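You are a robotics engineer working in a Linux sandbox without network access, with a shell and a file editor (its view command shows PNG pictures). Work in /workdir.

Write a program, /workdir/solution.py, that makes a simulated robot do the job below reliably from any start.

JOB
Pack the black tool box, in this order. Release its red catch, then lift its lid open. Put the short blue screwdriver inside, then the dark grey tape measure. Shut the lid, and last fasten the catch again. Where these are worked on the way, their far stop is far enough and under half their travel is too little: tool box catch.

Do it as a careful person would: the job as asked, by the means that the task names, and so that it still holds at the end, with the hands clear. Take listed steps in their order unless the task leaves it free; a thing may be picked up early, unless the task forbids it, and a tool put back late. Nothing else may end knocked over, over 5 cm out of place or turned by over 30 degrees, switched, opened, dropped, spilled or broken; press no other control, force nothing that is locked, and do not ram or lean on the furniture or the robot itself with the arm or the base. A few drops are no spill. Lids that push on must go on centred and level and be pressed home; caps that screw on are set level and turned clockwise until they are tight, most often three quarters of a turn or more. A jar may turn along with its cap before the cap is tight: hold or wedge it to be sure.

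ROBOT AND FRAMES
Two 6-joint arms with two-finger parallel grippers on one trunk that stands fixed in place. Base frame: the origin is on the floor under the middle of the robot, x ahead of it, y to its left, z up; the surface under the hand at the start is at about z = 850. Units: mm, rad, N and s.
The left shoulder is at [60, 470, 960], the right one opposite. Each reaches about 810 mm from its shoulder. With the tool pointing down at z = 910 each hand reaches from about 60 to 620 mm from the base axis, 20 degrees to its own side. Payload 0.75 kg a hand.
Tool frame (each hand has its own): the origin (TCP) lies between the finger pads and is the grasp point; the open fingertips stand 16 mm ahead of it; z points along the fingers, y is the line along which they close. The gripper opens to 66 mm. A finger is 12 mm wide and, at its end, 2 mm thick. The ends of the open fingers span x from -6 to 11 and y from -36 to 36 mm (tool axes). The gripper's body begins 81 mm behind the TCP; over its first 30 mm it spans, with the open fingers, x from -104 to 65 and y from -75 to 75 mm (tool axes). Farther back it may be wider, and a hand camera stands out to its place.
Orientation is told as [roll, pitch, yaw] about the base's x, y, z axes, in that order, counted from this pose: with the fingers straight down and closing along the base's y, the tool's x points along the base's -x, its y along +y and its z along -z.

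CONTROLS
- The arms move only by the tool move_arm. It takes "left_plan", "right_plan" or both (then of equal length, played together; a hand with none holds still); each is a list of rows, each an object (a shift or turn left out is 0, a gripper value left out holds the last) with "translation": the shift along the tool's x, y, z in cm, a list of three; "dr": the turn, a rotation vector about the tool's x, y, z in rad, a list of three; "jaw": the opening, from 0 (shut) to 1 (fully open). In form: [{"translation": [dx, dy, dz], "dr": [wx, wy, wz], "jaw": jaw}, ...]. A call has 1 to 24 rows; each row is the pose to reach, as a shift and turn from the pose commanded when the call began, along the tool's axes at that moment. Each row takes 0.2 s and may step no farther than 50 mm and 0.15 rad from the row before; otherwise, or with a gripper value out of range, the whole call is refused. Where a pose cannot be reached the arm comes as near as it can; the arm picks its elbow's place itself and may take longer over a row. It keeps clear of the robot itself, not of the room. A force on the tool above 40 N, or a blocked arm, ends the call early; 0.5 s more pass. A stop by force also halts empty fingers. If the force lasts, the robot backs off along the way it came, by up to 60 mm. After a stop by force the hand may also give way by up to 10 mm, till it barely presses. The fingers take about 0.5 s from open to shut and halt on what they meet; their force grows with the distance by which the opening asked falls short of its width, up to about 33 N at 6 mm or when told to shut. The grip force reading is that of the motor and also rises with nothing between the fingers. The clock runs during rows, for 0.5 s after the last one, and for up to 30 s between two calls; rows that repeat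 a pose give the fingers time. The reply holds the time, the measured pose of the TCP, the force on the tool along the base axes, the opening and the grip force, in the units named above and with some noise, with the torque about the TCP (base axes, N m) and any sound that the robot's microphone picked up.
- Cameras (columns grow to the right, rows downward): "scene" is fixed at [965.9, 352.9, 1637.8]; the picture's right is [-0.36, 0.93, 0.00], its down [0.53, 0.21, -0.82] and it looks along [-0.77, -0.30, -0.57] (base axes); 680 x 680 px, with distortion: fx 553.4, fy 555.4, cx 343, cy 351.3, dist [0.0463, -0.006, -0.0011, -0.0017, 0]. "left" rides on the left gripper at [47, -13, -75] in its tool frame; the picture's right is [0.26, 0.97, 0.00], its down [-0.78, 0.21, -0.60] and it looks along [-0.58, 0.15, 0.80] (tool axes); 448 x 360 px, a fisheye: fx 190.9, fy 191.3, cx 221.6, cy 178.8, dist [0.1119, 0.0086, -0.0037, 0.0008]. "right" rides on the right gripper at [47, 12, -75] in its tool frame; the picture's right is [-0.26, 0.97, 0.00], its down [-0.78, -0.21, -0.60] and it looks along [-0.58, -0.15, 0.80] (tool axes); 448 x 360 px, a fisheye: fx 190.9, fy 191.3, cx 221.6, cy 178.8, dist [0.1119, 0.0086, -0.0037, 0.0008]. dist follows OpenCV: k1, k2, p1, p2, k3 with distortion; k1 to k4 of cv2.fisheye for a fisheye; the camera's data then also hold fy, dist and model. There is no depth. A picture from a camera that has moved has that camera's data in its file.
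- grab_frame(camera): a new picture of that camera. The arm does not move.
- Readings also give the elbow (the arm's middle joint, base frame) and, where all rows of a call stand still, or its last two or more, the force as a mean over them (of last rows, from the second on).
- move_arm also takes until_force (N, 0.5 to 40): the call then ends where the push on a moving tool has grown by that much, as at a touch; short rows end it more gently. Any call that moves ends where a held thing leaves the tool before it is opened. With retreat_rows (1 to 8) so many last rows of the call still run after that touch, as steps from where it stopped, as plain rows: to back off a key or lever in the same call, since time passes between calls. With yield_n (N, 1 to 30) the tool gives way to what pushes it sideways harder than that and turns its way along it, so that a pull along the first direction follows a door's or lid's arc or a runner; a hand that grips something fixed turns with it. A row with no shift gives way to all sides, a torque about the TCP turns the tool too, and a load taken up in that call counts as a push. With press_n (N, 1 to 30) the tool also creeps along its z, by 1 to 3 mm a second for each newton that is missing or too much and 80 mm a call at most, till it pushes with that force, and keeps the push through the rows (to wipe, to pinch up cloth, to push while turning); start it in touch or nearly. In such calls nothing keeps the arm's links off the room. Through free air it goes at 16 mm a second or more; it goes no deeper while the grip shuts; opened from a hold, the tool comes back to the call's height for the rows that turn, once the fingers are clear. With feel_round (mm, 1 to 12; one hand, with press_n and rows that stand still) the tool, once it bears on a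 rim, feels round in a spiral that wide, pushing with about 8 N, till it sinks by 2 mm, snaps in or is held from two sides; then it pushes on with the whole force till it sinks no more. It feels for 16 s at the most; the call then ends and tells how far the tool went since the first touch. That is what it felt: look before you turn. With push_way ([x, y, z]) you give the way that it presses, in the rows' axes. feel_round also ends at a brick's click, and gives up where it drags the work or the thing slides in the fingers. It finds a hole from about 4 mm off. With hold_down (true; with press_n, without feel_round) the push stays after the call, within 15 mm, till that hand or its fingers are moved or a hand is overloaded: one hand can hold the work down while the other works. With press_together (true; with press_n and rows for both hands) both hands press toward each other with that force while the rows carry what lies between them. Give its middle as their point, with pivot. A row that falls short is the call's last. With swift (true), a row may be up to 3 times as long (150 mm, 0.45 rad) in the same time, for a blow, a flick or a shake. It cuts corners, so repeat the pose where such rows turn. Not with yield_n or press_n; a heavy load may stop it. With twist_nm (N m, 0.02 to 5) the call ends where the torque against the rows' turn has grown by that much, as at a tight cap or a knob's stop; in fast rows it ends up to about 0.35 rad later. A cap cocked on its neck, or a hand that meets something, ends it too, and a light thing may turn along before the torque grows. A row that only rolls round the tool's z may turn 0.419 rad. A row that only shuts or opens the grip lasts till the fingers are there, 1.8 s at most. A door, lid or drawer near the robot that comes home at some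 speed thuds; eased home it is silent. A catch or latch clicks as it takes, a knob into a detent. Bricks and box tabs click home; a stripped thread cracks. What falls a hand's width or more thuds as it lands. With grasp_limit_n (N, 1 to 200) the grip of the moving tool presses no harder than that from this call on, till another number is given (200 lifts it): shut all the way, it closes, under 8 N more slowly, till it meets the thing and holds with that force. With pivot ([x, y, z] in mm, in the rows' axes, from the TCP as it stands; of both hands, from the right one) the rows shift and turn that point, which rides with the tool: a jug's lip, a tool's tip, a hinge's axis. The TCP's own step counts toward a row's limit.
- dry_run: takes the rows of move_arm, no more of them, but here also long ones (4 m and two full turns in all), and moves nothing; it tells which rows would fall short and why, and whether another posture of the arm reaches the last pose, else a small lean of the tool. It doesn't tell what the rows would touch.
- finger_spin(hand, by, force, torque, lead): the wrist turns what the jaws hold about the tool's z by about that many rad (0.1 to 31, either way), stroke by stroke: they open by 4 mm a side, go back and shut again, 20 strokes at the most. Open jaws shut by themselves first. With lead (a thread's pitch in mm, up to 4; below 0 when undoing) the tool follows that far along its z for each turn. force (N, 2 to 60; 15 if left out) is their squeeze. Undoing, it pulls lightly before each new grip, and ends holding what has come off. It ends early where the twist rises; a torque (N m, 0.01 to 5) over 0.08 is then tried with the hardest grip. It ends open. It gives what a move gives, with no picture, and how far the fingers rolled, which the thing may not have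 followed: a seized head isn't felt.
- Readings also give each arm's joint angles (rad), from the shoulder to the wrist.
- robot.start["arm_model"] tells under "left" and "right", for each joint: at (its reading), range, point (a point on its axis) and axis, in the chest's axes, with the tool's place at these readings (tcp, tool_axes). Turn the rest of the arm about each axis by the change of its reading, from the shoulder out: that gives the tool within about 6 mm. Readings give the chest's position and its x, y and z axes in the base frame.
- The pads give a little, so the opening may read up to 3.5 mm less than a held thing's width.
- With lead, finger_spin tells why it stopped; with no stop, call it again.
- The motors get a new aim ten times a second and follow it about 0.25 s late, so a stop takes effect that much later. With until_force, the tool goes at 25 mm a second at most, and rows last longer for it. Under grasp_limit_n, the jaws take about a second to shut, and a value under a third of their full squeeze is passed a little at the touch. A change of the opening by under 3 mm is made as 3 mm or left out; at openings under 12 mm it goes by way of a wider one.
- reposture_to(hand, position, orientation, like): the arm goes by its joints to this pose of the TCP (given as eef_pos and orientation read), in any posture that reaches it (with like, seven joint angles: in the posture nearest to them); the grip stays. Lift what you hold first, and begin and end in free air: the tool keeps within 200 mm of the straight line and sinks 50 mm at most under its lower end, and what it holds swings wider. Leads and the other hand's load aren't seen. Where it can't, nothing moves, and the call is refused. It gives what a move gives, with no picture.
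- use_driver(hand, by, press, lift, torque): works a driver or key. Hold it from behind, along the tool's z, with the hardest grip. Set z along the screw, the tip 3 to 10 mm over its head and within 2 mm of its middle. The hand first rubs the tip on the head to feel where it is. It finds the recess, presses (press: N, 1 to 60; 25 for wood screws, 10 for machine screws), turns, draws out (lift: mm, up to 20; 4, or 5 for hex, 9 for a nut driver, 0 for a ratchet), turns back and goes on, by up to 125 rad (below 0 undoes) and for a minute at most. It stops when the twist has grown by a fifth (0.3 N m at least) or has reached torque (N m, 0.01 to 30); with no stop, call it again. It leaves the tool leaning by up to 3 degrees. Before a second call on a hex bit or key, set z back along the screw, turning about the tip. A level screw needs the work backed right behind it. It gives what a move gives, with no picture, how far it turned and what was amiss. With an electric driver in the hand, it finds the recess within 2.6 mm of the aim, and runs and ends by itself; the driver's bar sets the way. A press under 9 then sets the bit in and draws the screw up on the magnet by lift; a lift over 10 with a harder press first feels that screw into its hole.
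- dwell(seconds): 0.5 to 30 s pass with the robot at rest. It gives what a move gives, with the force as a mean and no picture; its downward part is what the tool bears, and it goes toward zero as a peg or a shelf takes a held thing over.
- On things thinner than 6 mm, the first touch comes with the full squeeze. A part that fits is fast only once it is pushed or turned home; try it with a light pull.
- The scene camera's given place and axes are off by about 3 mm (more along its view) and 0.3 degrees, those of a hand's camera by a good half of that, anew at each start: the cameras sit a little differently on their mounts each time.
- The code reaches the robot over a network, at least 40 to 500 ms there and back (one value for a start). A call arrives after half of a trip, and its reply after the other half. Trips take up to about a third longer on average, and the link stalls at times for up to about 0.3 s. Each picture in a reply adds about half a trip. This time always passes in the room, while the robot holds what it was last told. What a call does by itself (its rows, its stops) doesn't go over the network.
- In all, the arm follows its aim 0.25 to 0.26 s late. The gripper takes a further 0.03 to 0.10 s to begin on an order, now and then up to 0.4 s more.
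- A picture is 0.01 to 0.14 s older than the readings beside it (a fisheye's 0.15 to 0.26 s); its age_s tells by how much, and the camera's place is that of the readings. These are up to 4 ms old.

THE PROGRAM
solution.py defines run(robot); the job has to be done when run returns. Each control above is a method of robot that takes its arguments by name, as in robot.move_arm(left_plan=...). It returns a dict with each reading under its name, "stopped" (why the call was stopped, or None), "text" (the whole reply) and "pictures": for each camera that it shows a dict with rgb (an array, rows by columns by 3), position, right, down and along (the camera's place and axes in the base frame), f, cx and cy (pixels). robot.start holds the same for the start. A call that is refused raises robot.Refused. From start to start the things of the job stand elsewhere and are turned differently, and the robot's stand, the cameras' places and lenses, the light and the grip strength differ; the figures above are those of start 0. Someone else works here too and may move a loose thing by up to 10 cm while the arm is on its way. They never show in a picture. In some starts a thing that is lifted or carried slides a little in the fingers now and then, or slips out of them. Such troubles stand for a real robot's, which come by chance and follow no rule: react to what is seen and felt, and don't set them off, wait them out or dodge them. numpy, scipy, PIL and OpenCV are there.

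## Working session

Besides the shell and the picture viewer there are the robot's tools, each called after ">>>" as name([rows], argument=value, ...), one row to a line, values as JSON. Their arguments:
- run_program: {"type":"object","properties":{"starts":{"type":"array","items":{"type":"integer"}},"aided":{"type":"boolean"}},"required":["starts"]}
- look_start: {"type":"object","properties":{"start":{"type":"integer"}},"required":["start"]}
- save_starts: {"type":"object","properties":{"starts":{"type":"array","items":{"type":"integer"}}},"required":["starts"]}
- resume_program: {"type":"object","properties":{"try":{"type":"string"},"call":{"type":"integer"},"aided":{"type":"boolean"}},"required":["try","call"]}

Start 0 reads:
clock: 0.0
left_eef_pos: [301.1, 470.3, 1193.9]
left_orientation: [-0.002, 0.007, -0.002]
left_ft_force: [-0.9, 0.2, 0.4]
left_moment: [0.05, -0.02, 0.0]
left_finger_gap: 66.0
left_grip_force: 0.0
left_joint angles: [-0.002, -0.288, 0.0, 1.415, 0.002, 2.023, -0.003]
left_elbow: [31.6, 470.0, 1264.9]
right_eef_pos: [288.1, -207.2, 1196.7]
right_orientation: [-0.009, 0.005, -0.002]
right_ft_force: [0.1, -0.1, -0.3]
right_moment: [-0.06, 0.04, 0.01]
right_finger_gap: 66.0
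right_grip_force: 0.1
right_joint angles: [0.857, 0.091, 0.0, 0.983, 0.0, 2.079, 0.857]
right_elbow: [116.9, -405.0, 1253.0]
chest position: [-0.0, -0.1, 960.0]
chest axes: [[1.0, -0.0002, 0.0], [0.0002, 1.0, 0.0], [0.0, 0.0, 1.0]]
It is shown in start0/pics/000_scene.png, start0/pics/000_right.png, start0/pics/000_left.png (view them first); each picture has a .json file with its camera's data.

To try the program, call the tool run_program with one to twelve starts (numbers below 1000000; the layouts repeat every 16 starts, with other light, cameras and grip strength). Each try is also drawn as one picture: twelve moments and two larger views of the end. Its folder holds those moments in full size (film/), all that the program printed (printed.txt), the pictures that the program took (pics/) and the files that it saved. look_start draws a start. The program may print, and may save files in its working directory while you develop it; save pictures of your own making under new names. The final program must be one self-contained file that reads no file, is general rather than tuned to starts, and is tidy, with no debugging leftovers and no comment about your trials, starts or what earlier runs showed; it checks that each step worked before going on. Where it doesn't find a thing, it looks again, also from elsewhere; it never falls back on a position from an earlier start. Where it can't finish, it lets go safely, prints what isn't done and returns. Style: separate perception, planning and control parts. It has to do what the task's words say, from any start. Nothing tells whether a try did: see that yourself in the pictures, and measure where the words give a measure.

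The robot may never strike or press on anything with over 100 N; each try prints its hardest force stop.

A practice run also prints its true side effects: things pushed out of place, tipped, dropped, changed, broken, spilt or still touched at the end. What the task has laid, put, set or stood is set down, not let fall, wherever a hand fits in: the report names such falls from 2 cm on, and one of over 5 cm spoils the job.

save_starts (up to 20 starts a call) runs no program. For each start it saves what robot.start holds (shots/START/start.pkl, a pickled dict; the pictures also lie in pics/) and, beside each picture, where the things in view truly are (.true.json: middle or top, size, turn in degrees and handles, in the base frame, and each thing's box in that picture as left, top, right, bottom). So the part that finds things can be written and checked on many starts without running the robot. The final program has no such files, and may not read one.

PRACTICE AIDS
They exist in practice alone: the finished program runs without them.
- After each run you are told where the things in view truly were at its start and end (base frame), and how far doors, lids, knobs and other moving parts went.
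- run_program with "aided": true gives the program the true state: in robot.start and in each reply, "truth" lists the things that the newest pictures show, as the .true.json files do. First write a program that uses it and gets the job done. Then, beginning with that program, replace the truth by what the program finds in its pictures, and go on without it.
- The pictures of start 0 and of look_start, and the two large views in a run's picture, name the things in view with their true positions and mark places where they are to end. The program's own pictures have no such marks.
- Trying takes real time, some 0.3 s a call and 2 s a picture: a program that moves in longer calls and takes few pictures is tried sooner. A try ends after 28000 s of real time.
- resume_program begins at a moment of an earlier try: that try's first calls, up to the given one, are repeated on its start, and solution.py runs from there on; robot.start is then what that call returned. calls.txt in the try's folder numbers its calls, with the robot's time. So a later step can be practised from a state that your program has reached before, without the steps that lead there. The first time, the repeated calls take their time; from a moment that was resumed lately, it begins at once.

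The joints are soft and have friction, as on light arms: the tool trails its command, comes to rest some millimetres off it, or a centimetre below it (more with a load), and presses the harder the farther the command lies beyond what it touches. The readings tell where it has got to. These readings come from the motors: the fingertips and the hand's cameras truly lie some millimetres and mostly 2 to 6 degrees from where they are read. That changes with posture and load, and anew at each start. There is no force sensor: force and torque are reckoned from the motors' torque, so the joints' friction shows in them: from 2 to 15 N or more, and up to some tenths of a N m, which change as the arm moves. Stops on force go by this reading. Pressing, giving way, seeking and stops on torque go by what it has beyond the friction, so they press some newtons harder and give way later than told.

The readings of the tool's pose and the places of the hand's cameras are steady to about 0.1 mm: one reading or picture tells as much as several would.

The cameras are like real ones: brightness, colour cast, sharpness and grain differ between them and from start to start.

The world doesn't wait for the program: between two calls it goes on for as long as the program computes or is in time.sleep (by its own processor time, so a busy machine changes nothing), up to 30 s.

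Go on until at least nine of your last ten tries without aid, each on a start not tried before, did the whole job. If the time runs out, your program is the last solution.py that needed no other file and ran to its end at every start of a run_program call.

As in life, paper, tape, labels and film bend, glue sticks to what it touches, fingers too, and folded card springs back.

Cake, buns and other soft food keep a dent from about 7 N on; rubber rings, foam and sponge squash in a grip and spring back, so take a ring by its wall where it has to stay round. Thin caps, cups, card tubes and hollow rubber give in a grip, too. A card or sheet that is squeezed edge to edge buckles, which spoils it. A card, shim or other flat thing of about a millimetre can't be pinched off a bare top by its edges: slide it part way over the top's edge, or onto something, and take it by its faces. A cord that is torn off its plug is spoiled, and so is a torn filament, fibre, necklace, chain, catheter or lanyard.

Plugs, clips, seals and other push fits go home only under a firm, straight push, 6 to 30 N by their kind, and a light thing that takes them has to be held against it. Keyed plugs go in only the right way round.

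```bash
cd /workdir; ls -laR . | head -50; cat start0/pics/*.json; nproc; free -g; python3 -V
```

```text
.:
total 16
drwxr-xr-x  4 agent agent 4096 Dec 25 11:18 .
drwxr-xr-x 22 root  root  4096 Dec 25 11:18 ..
drwxr-xr-x  2 agent agent 4096 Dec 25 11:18 pics
drwxr-xr-x  3 agent agent 4096 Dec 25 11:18 start0

./pics:
total 8
drwxr-xr-x 2 agent agent 4096 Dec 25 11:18 .
drwxr-xr-x 4 agent agent 4096 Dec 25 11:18 ..

./start0:
total 12
drwxr-xr-x 3 agent agent 4096 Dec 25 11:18 .
drwxr-xr-x 4 agent agent 4096 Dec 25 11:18 ..
drwxr-xr-x 2 agent agent 4096 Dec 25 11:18 pics

./start0/pics:
total 948
drwxr-xr-x 2 agent agent   4096 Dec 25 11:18 .
drwxr-xr-x 3 agent agent   4096 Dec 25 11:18 ..
-rw-r--r-- 1 agent agent    272 Jan  1  1970 000_left.json
-rw-r--r-- 1 agent agent 242088 Jan  1  1970 000_left.png
-rw-r--r-- 1 agent agent    273 Jan  1  1970 000_right.json
-rw-r--r-- 1 agent agent 211294 Jan  1  1970 000_right.png
-rw-r--r-- 1 agent agent    275 Jan  1  1970 000_scene.json
-rw-r--r-- 1 agent agent 489840 Jan  1  1970 000_scene.png
{"position": [254.3, 457.6, 1269.0], "right": [-0.2553, 0.9669, 0.0013], "down": [0.7808, 0.2054, 0.5901], "along": [0.5703, 0.1517, -0.8073], "f": 190.9, "cx": 221.6, "cy": 178.8, "fy": 191.3, "dist": [0.1119, 0.0086, -0.0037, 0.0008], "model": "fisheye", "age_s": 0.184}{"position": [240.0, -192.4, 1271.6], "right": [0.257, 0.9663, -0.0094], "down": [0.7795, -0.2016, 0.5931], "along": [0.5713, -0.1598, -0.805], "f": 190.9, "cx": 221.6, "cy": 178.8, "fy": 191.3, "dist": [0.1119, 0.0086, -0.0037, 0.0008], "model": "fisheye", "age_s": 0.192}{"position": [965.9, 352.9, 1637.8], "right": [-0.3627, 0.9319, 0.0], "down": [0.5291, 0.2059, -0.8232], "along": [-0.7671, -0.2986, -0.5678], "f": 553.4, "cx": 343.0, "cy": 351.3, "fy": 555.4, "dist":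 [0.0463, -0.006, -0.0011, -0.0017, 0], "model": "radial", "age_s": 0.031}2
               total        used        free      shared  buff/cache   available
Mem:               3           0           3           0           0           3
Swap:              0           0           0
Python 3.13.15
```

View /workdir/start0/pics/000_scene.png

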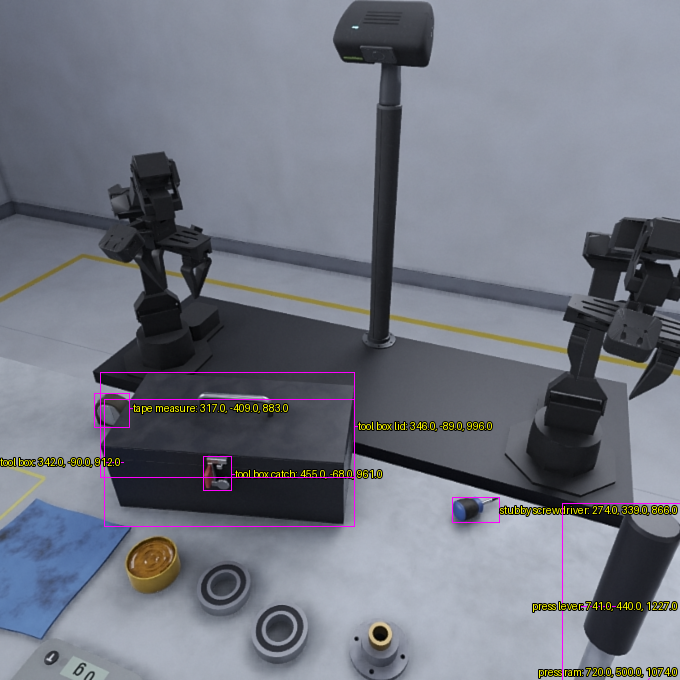

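View /workdir/start0/pics/000_right.png

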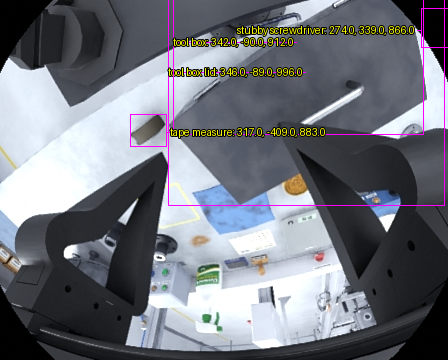

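View /workdir/start0/pics/000_left.png

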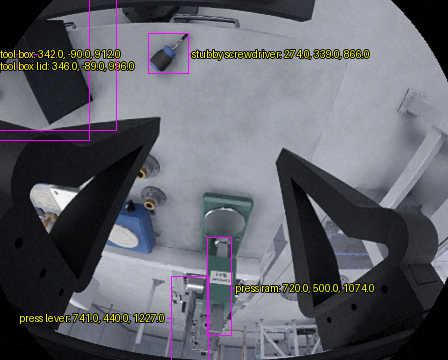

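>>> save_starts(starts=[0,1,2,3,4,5,6,7,8,9,10,11,12,13,14,15])

```text
shots/0: start.pkl, pics/000_scene.true.json, pics/000_right.true.json, pics/000_left.true.json
shots/1: start.pkl, pics/000_scene.true.json, pics/000_right.true.json, pics/000_left.true.json
shots/2: start.pkl, pics/000_scene.true.json, pics/000_right.true.json, pics/000_left.true.json
shots/3: start.pkl, pics/000_scene.true.json, pics/000_right.true.json, pics/000_left.true.json
shots/4: start.pkl, pics/000_scene.true.json, pics/000_right.true.json, pics/000_left.true.json
shots/5: start.pkl, pics/000_scene.true.json, pics/000_right.true.json, pics/000_left.true.json
shots/6: start.pkl, pics/000_scene.true.json, pics/000_right.true.json, pics/000_left.true.json
shots/7: start.pkl, pics/000_scene.true.json, pics/000_right.true.json, pics/000_left.true.json
shots/8: start.pkl, pics/000_scene.true.json, pics/000_right.true.json, pics/000_left.true.json
shots/9: start.pkl, pics/000_scene.true.json, pics/000_right.true.json, pics/000_left.true.json
shots/10: start.pkl, pics/000_scene.true.json, pics/000_right.true.json, pics/000_left.true.json
shots/11: start.pkl, pics/000_scene.true.json, pics/000_right.true.json, pics/000_left.true.json
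shots/12: start.pkl, pics/000_scene.true.json, pics/000_right.true.json, pics/000_left.true.json
shots/13: start.pkl, pics/000_scene.true.json, pics/000_right.true.json, pics/000_left.true.json
shots/14: start.pkl, pics/000_scene.true.json, pics/000_right.true.json, pics/000_left.true.json
shots/15: start.pkl, pics/000_scene.true.json, pics/000_right.true.json, pics/000_left.true.json
```

```bash
cd /workdir; ls -R shots/0; for f in shots/0/pics/*.true.json; do echo $f; cat $f; echo; done; python3 -c "
import pickle
d=pickle.load(open('shots/0/start.pkl','rb'))
for k,v in d.items():
    if k=='pictures':
        for c,p in v.items(): print(c,{a:(b if a!='rgb' else b.shape) for a,b in p.items()})
    else: print(k,':',v)
"; pip list 2>/dev/null
```

```text
shots/0:
pics
start.pkl

shots/0/pics:
000_left.json
000_left.png
000_left.true.json
000_right.json
000_right.png
000_right.true.json
000_scene.json
000_scene.png
000_scene.true.json
shots/0/pics/000_left.true.json
{"time_s": 0.0, "things": [{"name": "tool box catch", "centre": [455.0, -68.0, 961.0], "handles": [[470.0, -72.0, 969.0]], "moves": "turns", "axis": [0.96, 0.26, 0.0], "pivot": [442.0, -63.0, 939.0], "now": 0.0, "shut_open": [0.0, 70.0]}, {"name": "tool box lid", "centre": [346.0, -89.0, 996.0], "handles": [[346.0, -89.0, 1034.0]], "moves": "turns", "axis": [0.26, -0.96, 0.0], "pivot": [246.0, -116.0, 969.0], "now": -0.0, "shut_open": [0.0, 105.0], "box": [-26, -12, 89, 140]}, {"name": "stubby screwdriver", "centre": [274.0, 339.0, 866.0], "size": [95.0, 36.0, 33.0], "yaw": 138.0, "tilt": 0, "foot_top_z": [850.0, 883.0], "handles": [[293.0, 321.0, 866.0]], "box": [148, 33, 188, 73]}, {"name": "tool box", "centre": [342.0, -90.0, 912.0], "size": [208.0, 400.0, 124.0], "yaw": -165.0, "tilt": 0, "foot_top_z":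 [850.0, 974.0], "box": [-8, -12, 116, 130]}, {"name": "tape measure", "centre": [317.0, -409.0, 883.0], "size": [72.0, 32.0, 67.0], "yaw": -82.0, "tilt": 1, "foot_top_z": [850.0, 917.0]}, {"name": "press ram", "centre": [720.0, 500.0, 1074.0], "moves": "slides", "axis": [0.0, 0.0, -1.0], "now": -0.0, "shut_open": [0.0, 42.0], "box": [207, 237, 231, 335]}, {"name": "press lever", "centre": [741.0, 440.0, 1227.0], "handles": [[729.0, 440.0, 1345.0]], "moves": "turns", "axis": [0.0, -1.0, 0.0], "pivot": [755.0, 440.0, 1085.0], "now": -0.0, "shut_open": [0.0, 95.0], "box": [171, 276, 208, 360]}]}
shots/0/pics/000_right.true.json
{"time_s": 0.0, "things": [{"name": "tool box catch", "centre": [455.0, -68.0, 961.0], "handles": [[470.0, -72.0, 969.0]], "moves": "turns", "axis": [0.96, 0.26, 0.0], "pivot": [442.0, -63.0, 939.0], "now": 0.0, "shut_open": [0.0, 70.0]}, {"name": "tool box lid", "centre": [346.0, -89.0, 996.0], "handles": [[346.0, -89.0, 1034.0]], "moves": "turns", "axis": [0.26, -0.96, 0.0], "pivot": [246.0, -116.0, 969.0], "now": -0.0, "shut_open": [0.0, 105.0], "box": [168, -57, 444, 205]}, {"name": "stubby screwdriver", "centre": [274.0, 339.0, 866.0], "size": [95.0, 36.0, 33.0], "yaw": 138.0, "tilt": 0, "foot_top_z": [850.0, 883.0], "handles": [[293.0, 321.0, 866.0]], "box": [421, 8, 451, 47]}, {"name": "tool box", "centre": [342.0, -90.0, 912.0], "size": [208.0, 400.0, 124.0], "yaw": -165.0, "tilt": 0, "foot_top_z": [850.0, 974.0], "box": [173, -46, 423, 134]}, {"name": "tape measure", "centre": [317.0, -409.0, 883.0], "size": [72.0, 32.0, 67.0], "yaw": -82.0, "tilt": 1, "foot_top_z": [850.0, 917.0], "box": [130, 114, 166, 146]}, {"name": "press ram", "centre": [720.0, 500.0, 1074.0], "moves": "slides", "axis": [0.0, 0.0, -1.0], "now": -0.0, "shut_open": [0.0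, 42.0]}, {"name": "press lever", "centre": [741.0, 440.0, 1227.0], "handles": [[729.0, 440.0, 1345.0]], "moves": "turns", "axis": [0.0, -1.0, 0.0], "pivot": [755.0, 440.0, 1085.0], "now": -0.0, "shut_open": [0.0, 95.0]}]}
shots/0/pics/000_scene.true.json
{"time_s": 0.0, "things": [{"name": "tool box catch", "centre": [455.0, -68.0, 961.0], "handles": [[470.0, -72.0, 969.0]], "moves": "turns", "axis": [0.96, 0.26, 0.0], "pivot": [442.0, -63.0, 939.0], "now": 0.0, "shut_open": [0.0, 70.0], "box": [203, 456, 231, 490]}, {"name": "tool box lid", "centre": [346.0, -89.0, 996.0], "handles": [[346.0, -89.0, 1034.0]], "moves": "turns", "axis": [0.26, -0.96, 0.0], "pivot": [246.0, -116.0, 969.0], "now": -0.0, "shut_open": [0.0, 105.0], "box": [100, 372, 354, 477]}, {"name": "stubby screwdriver", "centre": [274.0, 339.0, 866.0], "size": [95.0, 36.0, 33.0], "yaw": 138.0, "tilt": 0, "foot_top_z": [850.0, 883.0], "handles": [[293.0, 321.0, 866.0]], "box": [452, 497, 499, 522]}, {"name": "tool box", "centre": [342.0, -90.0, 912.0], "size": [208.0, 400.0, 124.0], "yaw": -165.0, "tilt": 0, "foot_top_z": [850.0, 974.0], "box": [104, 399, 354, 526]}, {"name": "tape measure", "centre": [317.0, -409.0, 883.0], "size": [72.0, 32.0, 67.0], "yaw": -82.0, "tilt": 1, "foot_top_z": [850.0, 917.0], "box": [94, 393, 129, 427]}, {"name": "press ram", "centre": [720.0, 500.0, 1074.0], "moves": "slides", "axis": [0.0, 0.0, -1.0], "now": -0.0, "shut_open": [0.0, 42.0], "box": [636, 698, 662, 705]}, {"name": "press lever", "centre": [741.0, 440.0, 1227.0], "handles": [[729.0, 440.0, 1345.0]], "moves": "turns", "axis": [0.0, -1.0, 0.0], "pivot": [755.0, 440.0, 1085.0], "now": -0.0, "shut_open": [0.0, 95.0], "box": [562, 503, 686, 706]}]}
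stopped : None
text : clock: 0.0
left_eef_pos: [301.1, 470.3, 1193.9]
left_orientation: [-0.002, 0.007, -0.002]
left_ft_force: [-0.9, 0.2, 0.4]
left_moment: [0.05, -0.02, 0.0]
left_finger_gap: 66.0
left_grip_force: 0.0
left_joint angles: [-0.002, -0.288, 0.0, 1.415, 0.002, 2.023, -0.003]
left_elbow: [31.6, 470.0, 1264.9]
right_eef_pos: [288.1, -207.2, 1196.7]
right_orientation: [-0.009, 0.005, -0.002]
right_ft_force: [0.1, -0.1, -0.3]
right_moment: [-0.06, 0.04, 0.01]
right_finger_gap: 66.0
right_grip_force: 0.1
right_joint angles: [0.857, 0.091, 0.0, 0.983, 0.0, 2.079, 0.857]
right_elbow: [116.9, -405.0, 1253.0]
chest position: [-0.0, -0.1, 960.0]
chest axes: [[1.0, -0.0002, 0.0], [0.0002, 1.0, 0.0], [0.0, 0.0, 1.0]]
clock : 0.0
left_eef_pos : [301.1, 470.3, 1193.9]
left_orientation : [-0.002, 0.007, -0.002]
left_ft_force : [-0.9, 0.2, 0.4]
left_moment : [0.05, -0.02, 0.0]
left_finger_gap : 66.0
left_grip_force : 0.0
left_joint angles : [-0.002, -0.288, 0.0, 1.415, 0.002, 2.023, -0.003]
left_elbow : [31.6, 470.0, 1264.9]
right_eef_pos : [288.1, -207.2, 1196.7]
right_orientation : [-0.009, 0.005, -0.002]
right_ft_force : [0.1, -0.1, -0.3]
right_moment : [-0.06, 0.04, 0.01]
right_finger_gap : 66.0
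right_grip_force : 0.1
right_joint angles : [0.857, 0.091, 0.0, 0.983, 0.0, 2.079, 0.857]
right_elbow : [116.9, -405.0, 1253.0]
chest position : [-0.0, -0.1, 960.0]
chest axes : [[1.0, -0.0002, 0.0], [0.0002, 1.0, 0.0], [0.0, 0.0, 1.0]]
scene {'position': array([ 965.9,  352.9, 1637.8]), 'right': array([-0.3627,  0.9319,  0.    ]), 'down': array([ 0.5291,  0.2059, -0.8232]), 'along': array([-0.7671, -0.2986, -0.5678]), 'f': 553.4, 'cx': 343.0, 'cy': 351.3, 'fy': 555.4, 'dist': array([ 0.0463, -0.006 , -0.0011, -0.0017,  0.    ]), 'model': 'radial', 'age_s': 0.031, 'rgb': (680, 680, 3)}
right {'position': array([ 240. , -192.4, 1271.6]), 'right': array([ 0.257 ,  0.9663, -0.0094]), 'down': array([ 0.7795, -0.2016,  0.5931]), 'along': array([ 0.5713, -0.1598, -0.805 ]), 'f': 190.9, 'cx': 221.6, 'cy': 178.8, 'fy': 191.3, 'dist': array([ 0.1119,  0.0086, -0.0037,  0.0008]), 'model': 'fisheye', 'age_s': 0.192, 'rgb': (360, 448, 3)}
left {'position': array([ 254.3,  457.6, 1269. ]), 'right': array([-0.2553,  0.9669,  0.0013]), 'down': array([0.7808, 0.2054, 0.5901]), 'along': array([ 0.5703,  0.1517, -0.8073]), 'f': 190.9, 'cx': 221.6, 'cy': 178.8, 'fy': 191.3, 'dist': array([ 0.1119,  0.0086, -0.0037,  0.0008]), 'model': 'fisheye', 'age_s': 0.184, 'rgb': (360, 448, 3)}
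arm_model : {'left': {'at': [-0.00209, -0.2885, 0.0, 1.41476, 0.0014, 2.02336, -0.00314], 'range': [[-3.05433, 3.05433], [-1.81514, 1.22173], [0.0, 0.0], [0.03491, 3.10669], [-3.05433, 3.05433], [-1.8326, 2.19911], [-3.05433, 3.05433]], 'point': [[60.0, 470.0, -48.0], [60.0, 470.0, 0.0], [60.0, 470.0, 0.0], [31.7, 469.9, 304.5], [212.3, 470.3, 390.6], [302.6, 470.5, 433.6], [301.7, 470.4, 328.8]], 'axis': [[0.0, 0.0, -1.0], [-0.002, 1.0, 0.0], [0.0, 0.0, 0.0], [-0.002, 1.0, 0.0], [-0.9028, -0.0018, -0.43], [-0.0014, 1.0, -0.0012], [0.008, 0.0012, 1.0]], 'slides': [False, False, False, False, False, False, False], 'tcp': [301.0, 470.2, 233.8], 'tool_axes': [[-1.0, 0.0009, 0.0072], [0.0009, 1.0, -0.0012], [-0.0072, -0.0012, -1.0]]}, 'right': {'at': [0.85661, 0.09058, 0.0, 0.98279, -0.00052, 2.07921, 0.85661], 'range': [[-3.05433, 3.05433], [-1.81514, 1.22173], [0.0, 0.0], [0.03491, 3.10669], [-3.05433, 3.05433], [-1.8326, 2.19911], [-3.05433, 3.05433]], 'point': [[60.0, -470.0, -48.1], [60.0, -470.0, 0.0], [60.0, -470.0, 0.0], [116.6, -404.7, 293.4], [231.8, -271.9, 388.8], [289.3, -205.4, 436.5], [288.6, -206.3, 331.8]], 'axis': [[0.0, 0.0, 1.0], [-0.7556, 0.655, 0.0], [0.0, 0.0, 0.0], [-0.7556, 0.655, 0.0], [0.5756, 0.6641, 0.4771], [-0.7555, 0.6552, -0.0004], [-0.0069, -0.0086, -0.9999]], 'slides': [False, False, False, False, False, False, False], 'tcp': [288.0, -207.2, 236.8], 'tool_axes': [[-1.0, 0.0011, 0.0061], [0.0011, 1.0, -0.0086], [-0.0061, -0.0086, -0.9999]]}}
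```

```bash
cd /workdir; python3 -c "
import json,pickle
for s in range(16):
    t=json.load(open(f'shots/{s}/pics/000_scene.true.json'))['things']
    d=pickle.load(open(f'shots/{s}/start.pkl','rb'))
    print('---',s, d['left_eef_pos'], d['right_eef_pos'], d['pictures']['scene']['position'], d['pictures']['scene']['along'], d['pictures']['scene']['f'], d['chest position'])
    for x in t:
        if 'press' in x['name']: continue
        print('  ',{k:v for k,v in x.items() if k not in ('moves','now')})
"; python3 -m pip list 2>/dev/null; python3 -c "import cv2,scipy,numpy; print(cv2.__version__,scipy.__version__,numpy.__version__)"; python3 -c "import matplotlib"; python3 -c "import mujoco"
```

```text
--- 0 [301.1, 470.3, 1193.9] [288.1, -207.2, 1196.7] [ 965.9  352.9 1637.8] [-0.7671 -0.2986 -0.5678] 553.4 [-0.0, -0.1, 960.0]
   {'name': 'tool box catch', 'centre': [455.0, -68.0, 961.0], 'handles': [[470.0, -72.0, 969.0]], 'axis': [0.96, 0.26, 0.0], 'pivot': [442.0, -63.0, 939.0], 'shut_open': [0.0, 70.0], 'box': [203, 456, 231, 490]}
   {'name': 'tool box lid', 'centre': [346.0, -89.0, 996.0], 'handles': [[346.0, -89.0, 1034.0]], 'axis': [0.26, -0.96, 0.0], 'pivot': [246.0, -116.0, 969.0], 'shut_open': [0.0, 105.0], 'box': [100, 372, 354, 477]}
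   {'name': 'stubby screwdriver', 'centre': [274.0, 339.0, 866.0], 'size': [95.0, 36.0, 33.0], 'yaw': 138.0, 'tilt': 0, 'foot_top_z': [850.0, 883.0], 'handles': [[293.0, 321.0, 866.0]], 'box': [452, 497, 499, 522]}
   {'name': 'tool box', 'centre': [342.0, -90.0, 912.0], 'size': [208.0, 400.0, 124.0], 'yaw': -165.0, 'tilt': 0, 'foot_top_z': [850.0, 974.0], 'box': [104, 399, 354, 526]}
   {'name': 'tape measure', 'centre': [317.0, -409.0, 883.0], 'size': [72.0, 32.0, 67.0], 'yaw': -82.0, 'tilt': 1, 'foot_top_z': [850.0, 917.0], 'box': [94, 393, 129, 427]}
--- 1 [300.7, 470.3, 1191.3] [254.1, -139.2, 1196.8] [-187.1 -572.6 1638.6] [ 0.4737  0.6261 -0.6194] 715.3 [-0.1, -0.1, 960.0]
   {'name': 'tool box catch', 'centre': [221.0, -52.0, 961.0], 'handles': [[207.0, -46.0, 969.0]], 'axis': [-1.0, -0.08, 0.0], 'pivot': [232.0, -60.0, 939.0], 'shut_open': [0.0, 70.0], 'box': [336, 422, 369, 471]}
   {'name': 'tool box lid', 'centre': [332.0, -52.0, 996.0], 'handles': [[332.0, -52.0, 1034.0]], 'axis': [-0.08, 1.0, 0.0], 'pivot': [436.0, -44.0, 969.0], 'shut_open': [0.0, 105.0], 'box': [271, 302, 592, 497]}
   {'name': 'stubby screwdriver', 'centre': [260.0, 259.0, 866.0], 'size': [95.0, 36.0, 33.0], 'yaw': -157.0, 'tilt': 0, 'foot_top_z': [850.0, 883.0], 'handles': [[284.0, 269.0, 866.0]], 'box': [242, 349, 275, 392]}
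   {'name': 'tool box', 'centre': [336.0, -52.0, 912.0], 'size': [208.0, 400.0, 124.0], 'yaw': 4.0, 'tilt': 0, 'foot_top_z': [850.0, 974.0], 'box': [272, 370, 587, 601]}
   {'name': 'tape measure', 'centre': [320.0, -331.0, 883.0], 'size': [72.0, 32.0, 67.0], 'yaw': 33.0, 'tilt': 1, 'foot_top_z': [850.0, 917.0], 'box': [554, 560, 587, 638]}
--- 2 [300.6, 470.4, 1192.4] [251.4, -144.7, 1196.9] [ 300.7  683.8 1765.6] [ 0.0048 -0.6194 -0.7851] 653.2 [-0.2, -0.0, 960.0]
   {'name': 'tool box catch', 'centre': [314.0, -25.0, 961.0], 'handles': [[302.0, -16.0, 969.0]], 'axis': [-0.99, 0.16, 0.0], 'pivot': [323.0, -36.0, 939.0], 'shut_open': [0.0, 70.0], 'box': [334, 292, 354, 332]}
   {'name': 'tool box lid', 'centre': [422.0, -52.0, 996.0], 'handles': [[422.0, -52.0, 1034.0]], 'axis': [0.16, 0.99, 0.0], 'pivot': [525.0, -69.0, 969.0], 'shut_open': [0.0, 105.0], 'box': [174, 202, 355, 409]}
   {'name': 'stubby screwdriver', 'centre': [461.0, 382.0, 866.0], 'size': [95.0, 36.0, 33.0], 'yaw': -55.0, 'tilt': 0, 'foot_top_z': [850.0, 883.0], 'handles': [[446.0, 403.0, 866.0]], 'box': [215, 565, 256, 623]}
   {'name': 'tool box', 'centre': [426.0, -53.0, 912.0], 'size': [208.0, 400.0, 124.0], 'yaw': -9.0, 'tilt': 0, 'foot_top_z': [850.0, 974.0], 'box': [178, 230, 354, 449]}
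   {'name': 'tape measure', 'centre': [328.0, -389.0, 883.0], 'size': [72.0, 32.0, 67.0], 'yaw': 99.0, 'tilt': 1, 'foot_top_z': [850.0, 917.0], 'box': [325, 192, 347, 214]}
--- 3 [300.6, 470.1, 1158.3] [300.3, -470.4, 1158.4] [-174.   676.8 1617.1] [ 0.5033 -0.6225 -0.5992] 724.3 [0.0, -0.0, 960.0]
   {'name': 'tool box catch', 'centre': [258.0, 22.0, 961.0], 'handles': [[245.0, 30.0, 969.0]], 'axis': [-1.0, 0.06, 0.0], 'pivot': [268.0, 12.0, 939.0], 'shut_open': [0.0, 70.0], 'box': [392, 364, 413, 410]}
   {'name': 'tool box lid', 'centre': [368.0, 6.0, 996.0], 'handles': [[368.0, 6.0, 1034.0]], 'axis': [0.06, 1.0, 0.0], 'pivot': [472.0, -1.0, 969.0], 'shut_open': [0.0, 105.0], 'box': [197, 263, 482, 448]}
   {'name': 'stubby screwdriver', 'centre': [368.0, 417.0, 866.0], 'size': [95.0, 36.0, 33.0], 'yaw': 153.0, 'tilt': 0, 'foot_top_z': [850.0, 883.0], 'handles': [[391.0, 405.0, 866.0]], 'box': [115, 545, 148, 617]}
   {'name': 'tool box', 'centre': [372.0, 6.0, 912.0], 'size': [208.0, 400.0, 124.0], 'yaw': -4.0, 'tilt': 0, 'foot_top_z': [850.0, 974.0], 'box': [206, 323, 480, 520]}
   {'name': 'tape measure', 'centre': [406.0, -397.0, 883.0], 'size': [72.0, 32.0, 67.0], 'yaw': 77.0, 'tilt': 1, 'foot_top_z': [850.0, 917.0], 'box': [445, 265, 482, 301]}
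   {'name': 'bronze bush of cover one', 'centre': [620.0, 322.0, 884.0], 'axis': [0.0, 0.0, -1.0], 'shut_open': [0.0, 14.0], 'box': [64, 424, 90, 446]}
--- 4 [300.9, 470.6, 1192.8] [297.7, -192.6, 1197.8] [-2.0000e+00 -3.7820e+02  2.3109e+03] [ 0.1746  0.273  -0.946 ] 917.7 [-0.2, 0.1, 960.0]
   {'name': 'tool box catch', 'centre': [189.0, -41.0, 961.0], 'handles': [[176.0, -34.0, 969.0]], 'axis': [-1.0, 0.0, 0.0], 'pivot': [200.0, -50.0, 939.0], 'shut_open': [0.0, 70.0], 'box': [309, 382, 338, 411]}
   {'name': 'tool box lid', 'centre': [300.0, -50.0, 996.0], 'handles': [[300.0, -50.0, 1034.0]], 'axis': [0.0, 1.0, 0.0], 'pivot': [404.0, -50.0, 969.0], 'shut_open': [0.0, 105.0], 'box': [265, 223, 523, 507]}
   {'name': 'stubby screwdriver', 'centre': [363.0, 256.0, 866.0], 'size': [95.0, 36.0, 33.0], 'yaw': -100.0, 'tilt': 0, 'foot_top_z': [850.0, 883.0], 'handles': [[367.0, 282.0, 866.0]], 'box': [301, 196, 330, 247]}
   {'name': 'tool box', 'centre': [304.0, -50.0, 912.0], 'size': [208.0, 400.0, 124.0], 'yaw': 0.0, 'tilt': 0, 'foot_top_z': [850.0, 974.0], 'box': [267, 294, 519, 519]}
   {'name': 'tape measure', 'centre': [330.0, -351.0, 883.0], 'size': [72.0, 32.0, 67.0], 'yaw': 109.0, 'tilt': 1, 'foot_top_z': [850.0, 917.0], 'box': [485, 504, 536, 551]}
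   {'name': 'grease tin', 'centre': [510.0, -100.0, 869.0], 'size': [76.0, 76.0, 38.0], 'yaw': -90.0, 'tilt': 0, 'foot_top_z': [850.0, 888.0], 'box': [491, 314, 528, 365]}
   {'name': 'bronze bush of cover one', 'centre': [500.0, 270.0, 884.0], 'axis': [0.0, 0.0, -1.0], 'shut_open': [0.0, 14.0], 'box': [371, 162, 390, 182]}
   {'name': 'bearing cover', 'centre': [500.0, 270.0, 865.0], 'size': [84.0, 83.0, 30.0], 'yaw': -90.0, 'tilt': 0, 'foot_top_z': [850.0, 880.0], 'box': [356, 159, 403, 203]}
   {'name': 'ball bearing', 'centre': [500.0, 20.0, 859.0], 'size': [80.0, 80.0, 18.0], 'yaw': -90.0, 'tilt': 0, 'foot_top_z': [850.0, 868.0], 'box': [436, 266, 485, 313]}
--- 5 [300.8, 470.4, 1194.0] [256.7, -135.9, 1196.8] [ -41.4  982.8 1926. ] [ 0.2131 -0.7279 -0.6518] 917.7 [0.1, -0.1, 960.1]
   {'name': 'tool box catch', 'centre': [250.0, -44.0, 961.0], 'handles': [[237.0, -36.0, 969.0]], 'axis': [-1.0, 0.02, 0.0], 'pivot': [261.0, -53.0, 939.0], 'shut_open': [0.0, 70.0], 'box': [338, 344, 359, 387]}
   {'name': 'tool box lid', 'centre': [361.0, -55.0, 996.0], 'handles': [[361.0, -55.0, 1034.0]], 'axis': [0.02, 1.0, 0.0], 'pivot': [465.0, -58.0, 969.0], 'shut_open': [0.0, 105.0], 'box': [196, 253, 376, 435]}
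   {'name': 'stubby screwdriver', 'centre': [348.0, 251.0, 866.0], 'size': [95.0, 36.0, 33.0], 'yaw': 80.0, 'tilt': 0, 'foot_top_z': [850.0, 883.0], 'handles': [[343.0, 225.0, 866.0]], 'box': [203, 510, 247, 569]}
   {'name': 'tool box', 'centre': [365.0, -55.0, 912.0], 'size': [208.0, 400.0, 124.0], 'yaw': -1.0, 'tilt': 0, 'foot_top_z': [850.0, 974.0], 'box': [177, 289, 375, 505]}
   {'name': 'tape measure', 'centre': [324.0, -483.0, 883.0], 'size': [72.0, 32.0, 67.0], 'yaw': -117.0, 'tilt': 1, 'foot_top_z': [850.0, 917.0], 'box': [353, 230, 387, 272]}
--- 6 [262.1, 124.8, 1195.5] [300.6, -470.0, 1158.2] [-220.1 -550.5 1681.6] [ 0.5768  0.5635 -0.5914] 781.2 [-0.3, 0.0, 960.2]
   {'name': 'tool box catch', 'centre': [309.0, -25.0, 961.0], 'handles': [[296.0, -18.0, 969.0]], 'axis': [-1.0, 0.0, 0.0], 'pivot': [320.0, -34.0, 939.0], 'shut_open': [0.0, 70.0], 'box': [322, 431, 354, 480]}
   {'name': 'tool box lid', 'centre': [420.0, -34.0, 996.0], 'handles': [[420.0, -34.0, 1034.0]], 'axis': [0.0, 1.0, 0.0], 'pivot': [524.0, -34.0, 969.0], 'shut_open': [0.0, 105.0], 'box': [249, 313, 569, 535]}
   {'name': 'stubby screwdriver', 'centre': [428.0, 357.0, 866.0], 'size': [95.0, 36.0, 33.0], 'yaw': 111.0, 'tilt': 0, 'foot_top_z': [850.0, 883.0], 'handles': [[438.0, 333.0, 866.0]], 'box': [209, 348, 258, 370]}
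   {'name': 'tool box', 'centre': [424.0, -34.0, 912.0], 'size': [208.0, 400.0, 124.0], 'yaw': 0.0, 'tilt': 0, 'foot_top_z': [850.0, 974.0], 'box': [251, 385, 565, 600]}
   {'name': 'tape measure', 'centre': [458.0, -289.0, 883.0], 'size': [72.0, 32.0, 67.0], 'yaw': -124.0, 'tilt': 0, 'foot_top_z': [850.0, 917.0], 'box': [541, 516, 589, 586]}
--- 7 [300.6, 470.2, 1194.5] [278.5, -219.8, 1197.2] [ 403.2  819.3 2153.4] [-0.0966 -0.6179 -0.7803] 917.7 [0.1, 0.0, 960.2]
   {'name': 'tool box catch', 'centre': [255.0, -137.0, 961.0], 'handles': [[241.0, -133.0, 969.0]], 'axis': [-0.97, -0.23, 0.0], 'pivot': [268.0, -143.0, 939.0], 'shut_open': [0.0, 70.0], 'box': [338, 327, 362, 355]}
   {'name': 'tool box lid', 'centre': [365.0, -120.0, 996.0], 'handles': [[365.0, -120.0, 1034.0]], 'axis': [-0.23, 0.97, 0.0], 'pivot': [466.0, -96.0, 969.0], 'shut_open': [0.0, 105.0], 'box': [187, 252, 388, 480]}
   {'name': 'stubby screwdriver', 'centre': [332.0, 176.0, 866.0], 'size': [95.0, 36.0, 33.0], 'yaw': 155.0, 'tilt': 0, 'foot_top_z': [850.0, 883.0], 'handles': [[356.0, 165.0, 866.0]], 'box': [299, 533, 359, 564]}
   {'name': 'tool box', 'centre': [369.0, -119.0, 912.0], 'size': [208.0, 400.0, 124.0], 'yaw': 13.0, 'tilt': 0, 'foot_top_z': [850.0, 974.0], 'box': [189, 296, 387, 519]}
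   {'name': 'tape measure', 'centre': [437.0, -412.0, 883.0], 'size': [72.0, 32.0, 67.0], 'yaw': -103.0, 'tilt': 1, 'foot_top_z': [850.0, 917.0], 'box': [217, 254, 242, 275]}
--- 8 [300.0, 470.5, 1158.2] [300.7, -470.3, 1158.6] [-687.1  938.4 2091.7] [ 0.5874 -0.544  -0.5992] 917.7 [-0.1, -0.0, 960.0]
   {'name': 'tool box catch', 'centre': [272.0, 30.0, 961.0], 'handles': [[259.0, 38.0, 969.0]], 'axis': [-1.0, 0.07, 0.0], 'pivot': [282.0, 21.0, 939.0], 'shut_open': [0.0, 70.0], 'box': [345, 393, 361, 427]}
   {'name': 'tool box lid', 'centre': [382.0, 14.0, 996.0], 'handles': [[382.0, 14.0, 1034.0]], 'axis': [0.07, 1.0, 0.0], 'pivot': [486.0, 7.0, 969.0], 'shut_open': [0.0, 105.0], 'box': [204, 310, 430, 452]}
   {'name': 'stubby screwdriver', 'centre': [394.0, 333.0, 866.0], 'size': [95.0, 36.0, 33.0], 'yaw': -31.0, 'tilt': 0, 'foot_top_z': [850.0, 883.0], 'handles': [[372.0, 346.0, 866.0]], 'box': [179, 481, 198, 519]}
   {'name': 'tool box', 'centre': [386.0, 14.0, 912.0], 'size': [208.0, 400.0, 124.0], 'yaw': -4.0, 'tilt': 0, 'foot_top_z': [850.0, 974.0], 'box': [206, 365, 429, 486]}
   {'name': 'tape measure', 'centre': [280.0, -238.0, 883.0], 'size': [72.0, 32.0, 67.0], 'yaw': 179.0, 'tilt': 1, 'foot_top_z': [850.0, 917.0], 'box': [427, 367, 459, 406]}
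   {'name': 'bronze bush of cover one', 'centre': [570.0, 363.0, 884.0], 'axis': [0.0, 0.0, -1.0], 'shut_open': [0.0, 14.0], 'box': [111, 439, 129, 455]}
   {'name': 'bearing cover', 'centre': [570.0, 363.0, 865.0], 'size': [84.0, 83.0, 30.0], 'yaw': -90.0, 'tilt': 0, 'foot_top_z': [850.0, 880.0], 'box': [100, 441, 145, 477]}
--- 9 [300.4, 470.2, 1157.3] [300.7, -470.3, 1158.5] [ 263.1  534.8 1854.3] [ 0.0506 -0.5525 -0.832 ] 676.5 [0.1, 0.1, 960.1]
   {'name': 'tool box catch', 'centre': [317.0, 31.0, 961.0], 'handles': [[305.0, 39.0, 969.0]], 'axis': [-1.0, 0.08, 0.0], 'pivot': [327.0, 21.0, 939.0], 'shut_open': [0.0, 70.0], 'box': [330, 369, 352, 409]}
   {'name': 'tool box lid', 'centre': [427.0, 13.0, 996.0], 'handles': [[427.0, 13.0, 1034.0]], 'axis': [0.08, 1.0, 0.0], 'pivot': [531.0, 4.0, 969.0], 'shut_open': [0.0, 105.0], 'box': [154, 254, 353, 513]}
   {'name': 'stubby screwdriver', 'centre': [454.0, 289.0, 866.0], 'size': [95.0, 36.0, 33.0], 'yaw': 57.0, 'tilt': 0, 'foot_top_z': [850.0, 883.0], 'handles': [[440.0, 267.0, 866.0]], 'box': [198, 547, 252, 608]}
   {'name': 'tool box', 'centre': [431.0, 13.0, 912.0], 'size': [208.0, 400.0, 124.0], 'yaw': -5.0, 'tilt': 0, 'foot_top_z': [850.0, 974.0], 'box': [159, 284, 353, 542]}
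   {'name': 'tape measure', 'centre': [435.0, -296.0, 883.0], 'size': [72.0, 32.0, 67.0], 'yaw': 152.0, 'tilt': 1, 'foot_top_z': [850.0, 917.0], 'box': [271, 238, 312, 265]}
--- 10 [256.2, 137.2, 1196.9] [300.4, -470.3, 1158.2] [-368.1  373.2 1663.7] [ 0.687  -0.393  -0.6112] 736.0 [-0.0, -0.1, 959.9]
   {'name': 'tool box catch', 'centre': [200.0, 59.0, 961.0], 'handles': [[187.0, 66.0, 969.0]], 'axis': [-1.0, 0.0, 0.0], 'pivot': [211.0, 50.0, 939.0], 'shut_open': [0.0, 70.0], 'box': [322, 446, 346, 493]}
   {'name': 'tool box lid', 'centre': [311.0, 50.0, 996.0], 'handles': [[311.0, 50.0, 1034.0]], 'axis': [0.0, 1.0, 0.0], 'pivot': [415.0, 50.0, 969.0], 'shut_open': [0.0, 105.0], 'box': [136, 321, 460, 525]}
   {'name': 'stubby screwdriver', 'centre': [326.0, 305.0, 866.0], 'size': [95.0, 36.0, 33.0], 'yaw': -32.0, 'tilt': 0, 'foot_top_z': [850.0, 883.0], 'handles': [[304.0, 319.0, 866.0]], 'box': [104, 508, 138, 567]}
   {'name': 'tool box', 'centre': [315.0, 50.0, 912.0], 'size': [208.0, 400.0, 124.0], 'yaw': 0.0, 'tilt': 0, 'foot_top_z': [850.0, 974.0], 'box': [135, 411, 458, 586]}
   {'name': 'tape measure', 'centre': [396.0, -291.0, 883.0], 'size': [72.0, 32.0, 67.0], 'yaw': 147.0, 'tilt': 1, 'foot_top_z': [850.0, 917.0], 'box': [441, 336, 468, 385]}
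   {'name': 'ball bearing', 'centre': [511.0, 120.0, 859.0], 'size': [80.0, 80.0, 18.0], 'yaw': -90.0, 'tilt': 0, 'foot_top_z': [850.0, 868.0]}
   {'name': 'grease tin', 'centre': [521.0, 0.0, 869.0], 'size': [76.0, 76.0, 38.0], 'yaw': -90.0, 'tilt': 0, 'foot_top_z': [850.0, 888.0], 'box': [247, 354, 282, 368]}
   {'name': 'ball bearing', 'centre': [541.0, 230.0, 859.0], 'size': [80.0, 80.0, 18.0], 'yaw': -90.0, 'tilt': 0, 'foot_top_z': [850.0, 868.0], 'box': [106, 400, 147, 443]}
--- 11 [300.5, 469.9, 1195.7] [302.9, -184.6, 1197.3] [ 218.7   97.3 2014.3] [ 0.1639 -0.0971 -0.9817] 815.1 [0.1, 0.0, 960.0]
   {'name': 'tool box catch', 'centre': [373.0, -41.0, 961.0], 'handles': [[360.0, -34.0, 969.0]], 'axis': [-1.0, 0.0, 0.0], 'pivot': [384.0, -50.0, 939.0], 'shut_open': [0.0, 70.0], 'box': [363, 333, 388, 370]}
   {'name': 'tool box lid', 'centre': [484.0, -50.0, 996.0], 'handles': [[484.0, -50.0, 1034.0]], 'axis': [0.0, 1.0, 0.0], 'pivot': [588.0, -50.0, 969.0], 'shut_open': [0.0, 105.0], 'box': [163, 133, 506, 417]}
   {'name': 'stubby screwdriver', 'centre': [459.0, 262.0, 866.0], 'size': [95.0, 36.0, 33.0], 'yaw': -23.0, 'tilt': 0, 'foot_top_z': [850.0, 883.0], 'handles': [[435.0, 272.0, 866.0]], 'box': [143, 388, 170, 454]}
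   {'name': 'tool box', 'centre': [488.0, -50.0, 912.0], 'size': [208.0, 400.0, 124.0], 'yaw': 0.0, 'tilt': 0, 'foot_top_z': [850.0, 974.0], 'box': [242, 278, 483, 426]}
   {'name': 'tape measure', 'centre': [536.0, -304.0, 883.0], 'size': [72.0, 32.0, 67.0], 'yaw': -4.0, 'tilt': 1, 'foot_top_z': [850.0, 917.0], 'box': [448, 151, 489, 206]}
--- 12 [300.9, 469.5, 1196.3] [303.3, -184.5, 1197.4] [ 959.3  -53.4 1733. ] [-0.7239  0.1016 -0.6824] 551.8 [-0.0, -0.0, 960.0]
   {'name': 'tool box catch', 'centre': [465.0, -96.0, 961.0], 'handles': [[479.0, -102.0, 969.0]], 'axis': [1.0, 0.09, 0.0], 'pivot': [454.0, -89.0, 939.0], 'shut_open': [0.0, 70.0], 'box': [262, 484, 286, 520]}
   {'name': 'tool box lid', 'centre': [354.0, -97.0, 996.0], 'handles': [[354.0, -97.0, 1034.0]], 'axis': [0.09, -1.0, 0.0], 'pivot': [250.0, -106.0, 969.0], 'shut_open': [0.0, 105.0], 'box': [140, 373, 398, 521]}
   {'name': 'stubby screwdriver', 'centre': [313.0, 283.0, 866.0], 'size': [95.0, 36.0, 33.0], 'yaw': -54.0, 'tilt': 0, 'foot_top_z': [850.0, 883.0], 'handles': [[298.0, 304.0, 866.0]], 'box': [450, 419, 486, 455]}
   {'name': 'tool box', 'centre': [350.0, -97.0, 912.0], 'size': [208.0, 400.0, 124.0], 'yaw': -175.0, 'tilt': 0, 'foot_top_z': [850.0, 974.0], 'box': [145, 469, 398, 560]}
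   {'name': 'tape measure', 'centre': [407.0, -347.0, 883.0], 'size': [72.0, 32.0, 67.0], 'yaw': -162.0, 'tilt': 1, 'foot_top_z': [850.0, 917.0], 'box': [107, 496, 144, 549]}
   {'name': 'grease tin', 'centre': [580.0, -125.0, 869.0], 'size': [76.0, 76.0, 38.0], 'yaw': -90.0, 'tilt': 0, 'foot_top_z': [850.0, 888.0], 'box': [235, 575, 288, 638]}
--- 13 [300.3, 469.6, 1194.1] [272.8, -225.8, 1197.1] [ 842.8   34.2 1799.2] [-0.6666  0.0306 -0.7448] 529.3 [-0.1, 0.1, 959.9]
   {'name': 'tool box catch', 'centre': [431.0, -103.0, 961.0], 'handles': [[444.0, -111.0, 969.0]], 'axis': [1.0, -0.05, 0.0], 'pivot': [421.0, -93.0, 939.0], 'shut_open': [0.0, 70.0], 'box': [241, 493, 265, 522]}
   {'name': 'tool box lid', 'centre': [321.0, -88.0, 996.0], 'handles': [[321.0, -88.0, 1034.0]], 'axis': [-0.05, -1.0, 0.0], 'pivot': [217.0, -82.0, 969.0], 'shut_open': [0.0, 105.0], 'box': [132, 393, 375, 505]}
   {'name': 'stubby screwdriver', 'centre': [310.0, 271.0, 866.0], 'size': [95.0, 36.0, 33.0], 'yaw': -163.0, 'tilt': 0, 'foot_top_z': [850.0, 883.0], 'handles': [[335.0, 278.0, 866.0]], 'box': [437, 447, 466, 488]}
   {'name': 'tool box', 'centre': [317.0, -88.0, 912.0], 'size': [208.0, 400.0, 124.0], 'yaw': 177.0, 'tilt': 0, 'foot_top_z': [850.0, 974.0], 'box': [137, 497, 374, 531]}
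   {'name': 'tape measure', 'centre': [268.0, -367.0, 883.0], 'size': [72.0, 32.0, 67.0], 'yaw': 134.0, 'tilt': 1, 'foot_top_z': [850.0, 917.0], 'box': [106, 435, 146, 477]}
   {'name': 'grease tin', 'centre': [514.0, -150.0, 869.0], 'size': [76.0, 76.0, 38.0], 'yaw': -90.0, 'tilt': 0, 'foot_top_z': [850.0, 888.0], 'box': [201, 552, 250, 607]}
   {'name': 'bronze bush of cover one', 'centre': [504.0, 220.0, 884.0], 'axis': [0.0, 0.0, -1.0], 'shut_open': [0.0, 14.0], 'box': [432, 549, 452, 570]}
--- 14 [300.4, 469.9, 1193.7] [255.1, -139.0, 1196.7] [-367.3 1212.3 2144. ] [ 0.3849 -0.6816 -0.6223] 917.7 [0.0, 0.1, 960.0]
   {'name': 'tool box catch', 'centre': [284.0, -7.0, 961.0], 'handles': [[271.0, 0.0, 969.0]], 'axis': [-1.0, 0.01, 0.0], 'pivot': [295.0, -16.0, 939.0], 'shut_open': [0.0, 70.0], 'box': [356, 367, 372, 401]}
   {'name': 'tool box lid', 'centre': [395.0, -17.0, 996.0], 'handles': [[395.0, -17.0, 1034.0]], 'axis': [0.01, 1.0, 0.0], 'pivot': [499.0, -18.0, 969.0], 'shut_open': [0.0, 105.0], 'box': [230, 290, 406, 424]}
   {'name': 'stubby screwdriver', 'centre': [394.0, 294.0, 866.0], 'size': [95.0, 36.0, 33.0], 'yaw': -37.0, 'tilt': 0, 'foot_top_z': [850.0, 883.0], 'handles': [[373.0, 310.0, 866.0]], 'box': [225, 485, 249, 522]}
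   {'name': 'tool box', 'centre': [399.0, -17.0, 912.0], 'size': [208.0, 400.0, 124.0], 'yaw': 0.0, 'tilt': 0, 'foot_top_z': [850.0, 974.0], 'box': [221, 328, 405, 486]}
   {'name': 'tape measure', 'centre': [446.0, -339.0, 883.0], 'size': [72.0, 32.0, 67.0], 'yaw': 112.0, 'tilt': 1, 'foot_top_z': [850.0, 917.0], 'box': [361, 295, 379, 308]}
--- 15 [292.7, 200.9, 1197.2] [300.3, -470.3, 1158.2] [  124.2 -1274.4  2260.8] [ 0.0661  0.7112 -0.6999] 917.7 [-0.0, 0.1, 959.9]
   {'name': 'tool box catch', 'centre': [241.0, 59.0, 961.0], 'handles': [[228.0, 66.0, 969.0]], 'axis': [-1.0, 0.0, 0.0], 'pivot': [252.0, 50.0, 939.0], 'shut_open': [0.0, 70.0], 'box': [327, 334, 345, 367]}
   {'name': 'tool box lid', 'centre': [352.0, 50.0, 996.0], 'handles': [[352.0, 50.0, 1034.0]], 'axis': [0.0, 1.0, 0.0], 'pivot': [456.0, 50.0, 969.0], 'shut_open': [0.0, 105.0], 'box': [336, 271, 463, 419]}
   {'name': 'stubby screwdriver', 'centre': [401.0, 398.0, 866.0], 'size': [95.0, 36.0, 33.0], 'yaw': -139.0, 'tilt': 0, 'foot_top_z': [850.0, 883.0], 'handles': [[421.0, 415.0, 866.0]], 'box': [389, 261, 410, 273]}
   {'name': 'tool box', 'centre': [356.0, 50.0, 912.0], 'size': [208.0, 400.0, 124.0], 'yaw': 0.0, 'tilt': 0, 'foot_top_z': [850.0, 974.0], 'box': [336, 289, 462, 466]}
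   {'name': 'tape measure', 'centre': [312.0, -293.0, 883.0], 'size': [72.0, 32.0, 67.0], 'yaw': 141.0, 'tilt': 1, 'foot_top_z': [850.0, 917.0], 'box': [375, 494, 417, 538]}
   {'name': 'ball bearing', 'centre': [552.0, 120.0, 859.0], 'size': [80.0, 80.0, 18.0], 'yaw': -90.0, 'tilt': 0, 'foot_top_z': [850.0, 868.0], 'box': [460, 340, 499, 372]}
   {'name': 'bronze bush of cover one', 'centre': [552.0, 370.0, 884.0], 'axis': [0.0, 0.0, -1.0], 'shut_open': [0.0, 14.0], 'box': [452, 266, 466, 279]}
   {'name': 'ball bearing', 'centre': [582.0, 230.0, 859.0], 'size': [80.0, 80.0, 18.0], 'yaw': -90.0, 'tilt': 0, 'foot_top_z': [850.0, 868.0], 'box': [464, 306, 501, 336]}
4.12.0 1.16.1 2.3.5Traceback (most recent call last):
  File "<string>", line 1, in <module>
    import matplotlib
ModuleNotFoundError: No module named 'matplotlib'
```

```bash
cd /workdir; mkdir -p tmp; python3 -c "
from PIL import Image
import pickle
for g in range(4):
    W=Image.new('RGB',(1360,1360))
    for i in range(4):
        d=pickle.load(open(f'shots/{g*4+i}/start.pkl','rb'))
        W.paste(Image.fromarray(d['pictures']['scene']['rgb']),((i%2)*680,(i//2)*680))
    W.save(f'tmp/sc{g}.png')
"
```

```text
(no output)
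```

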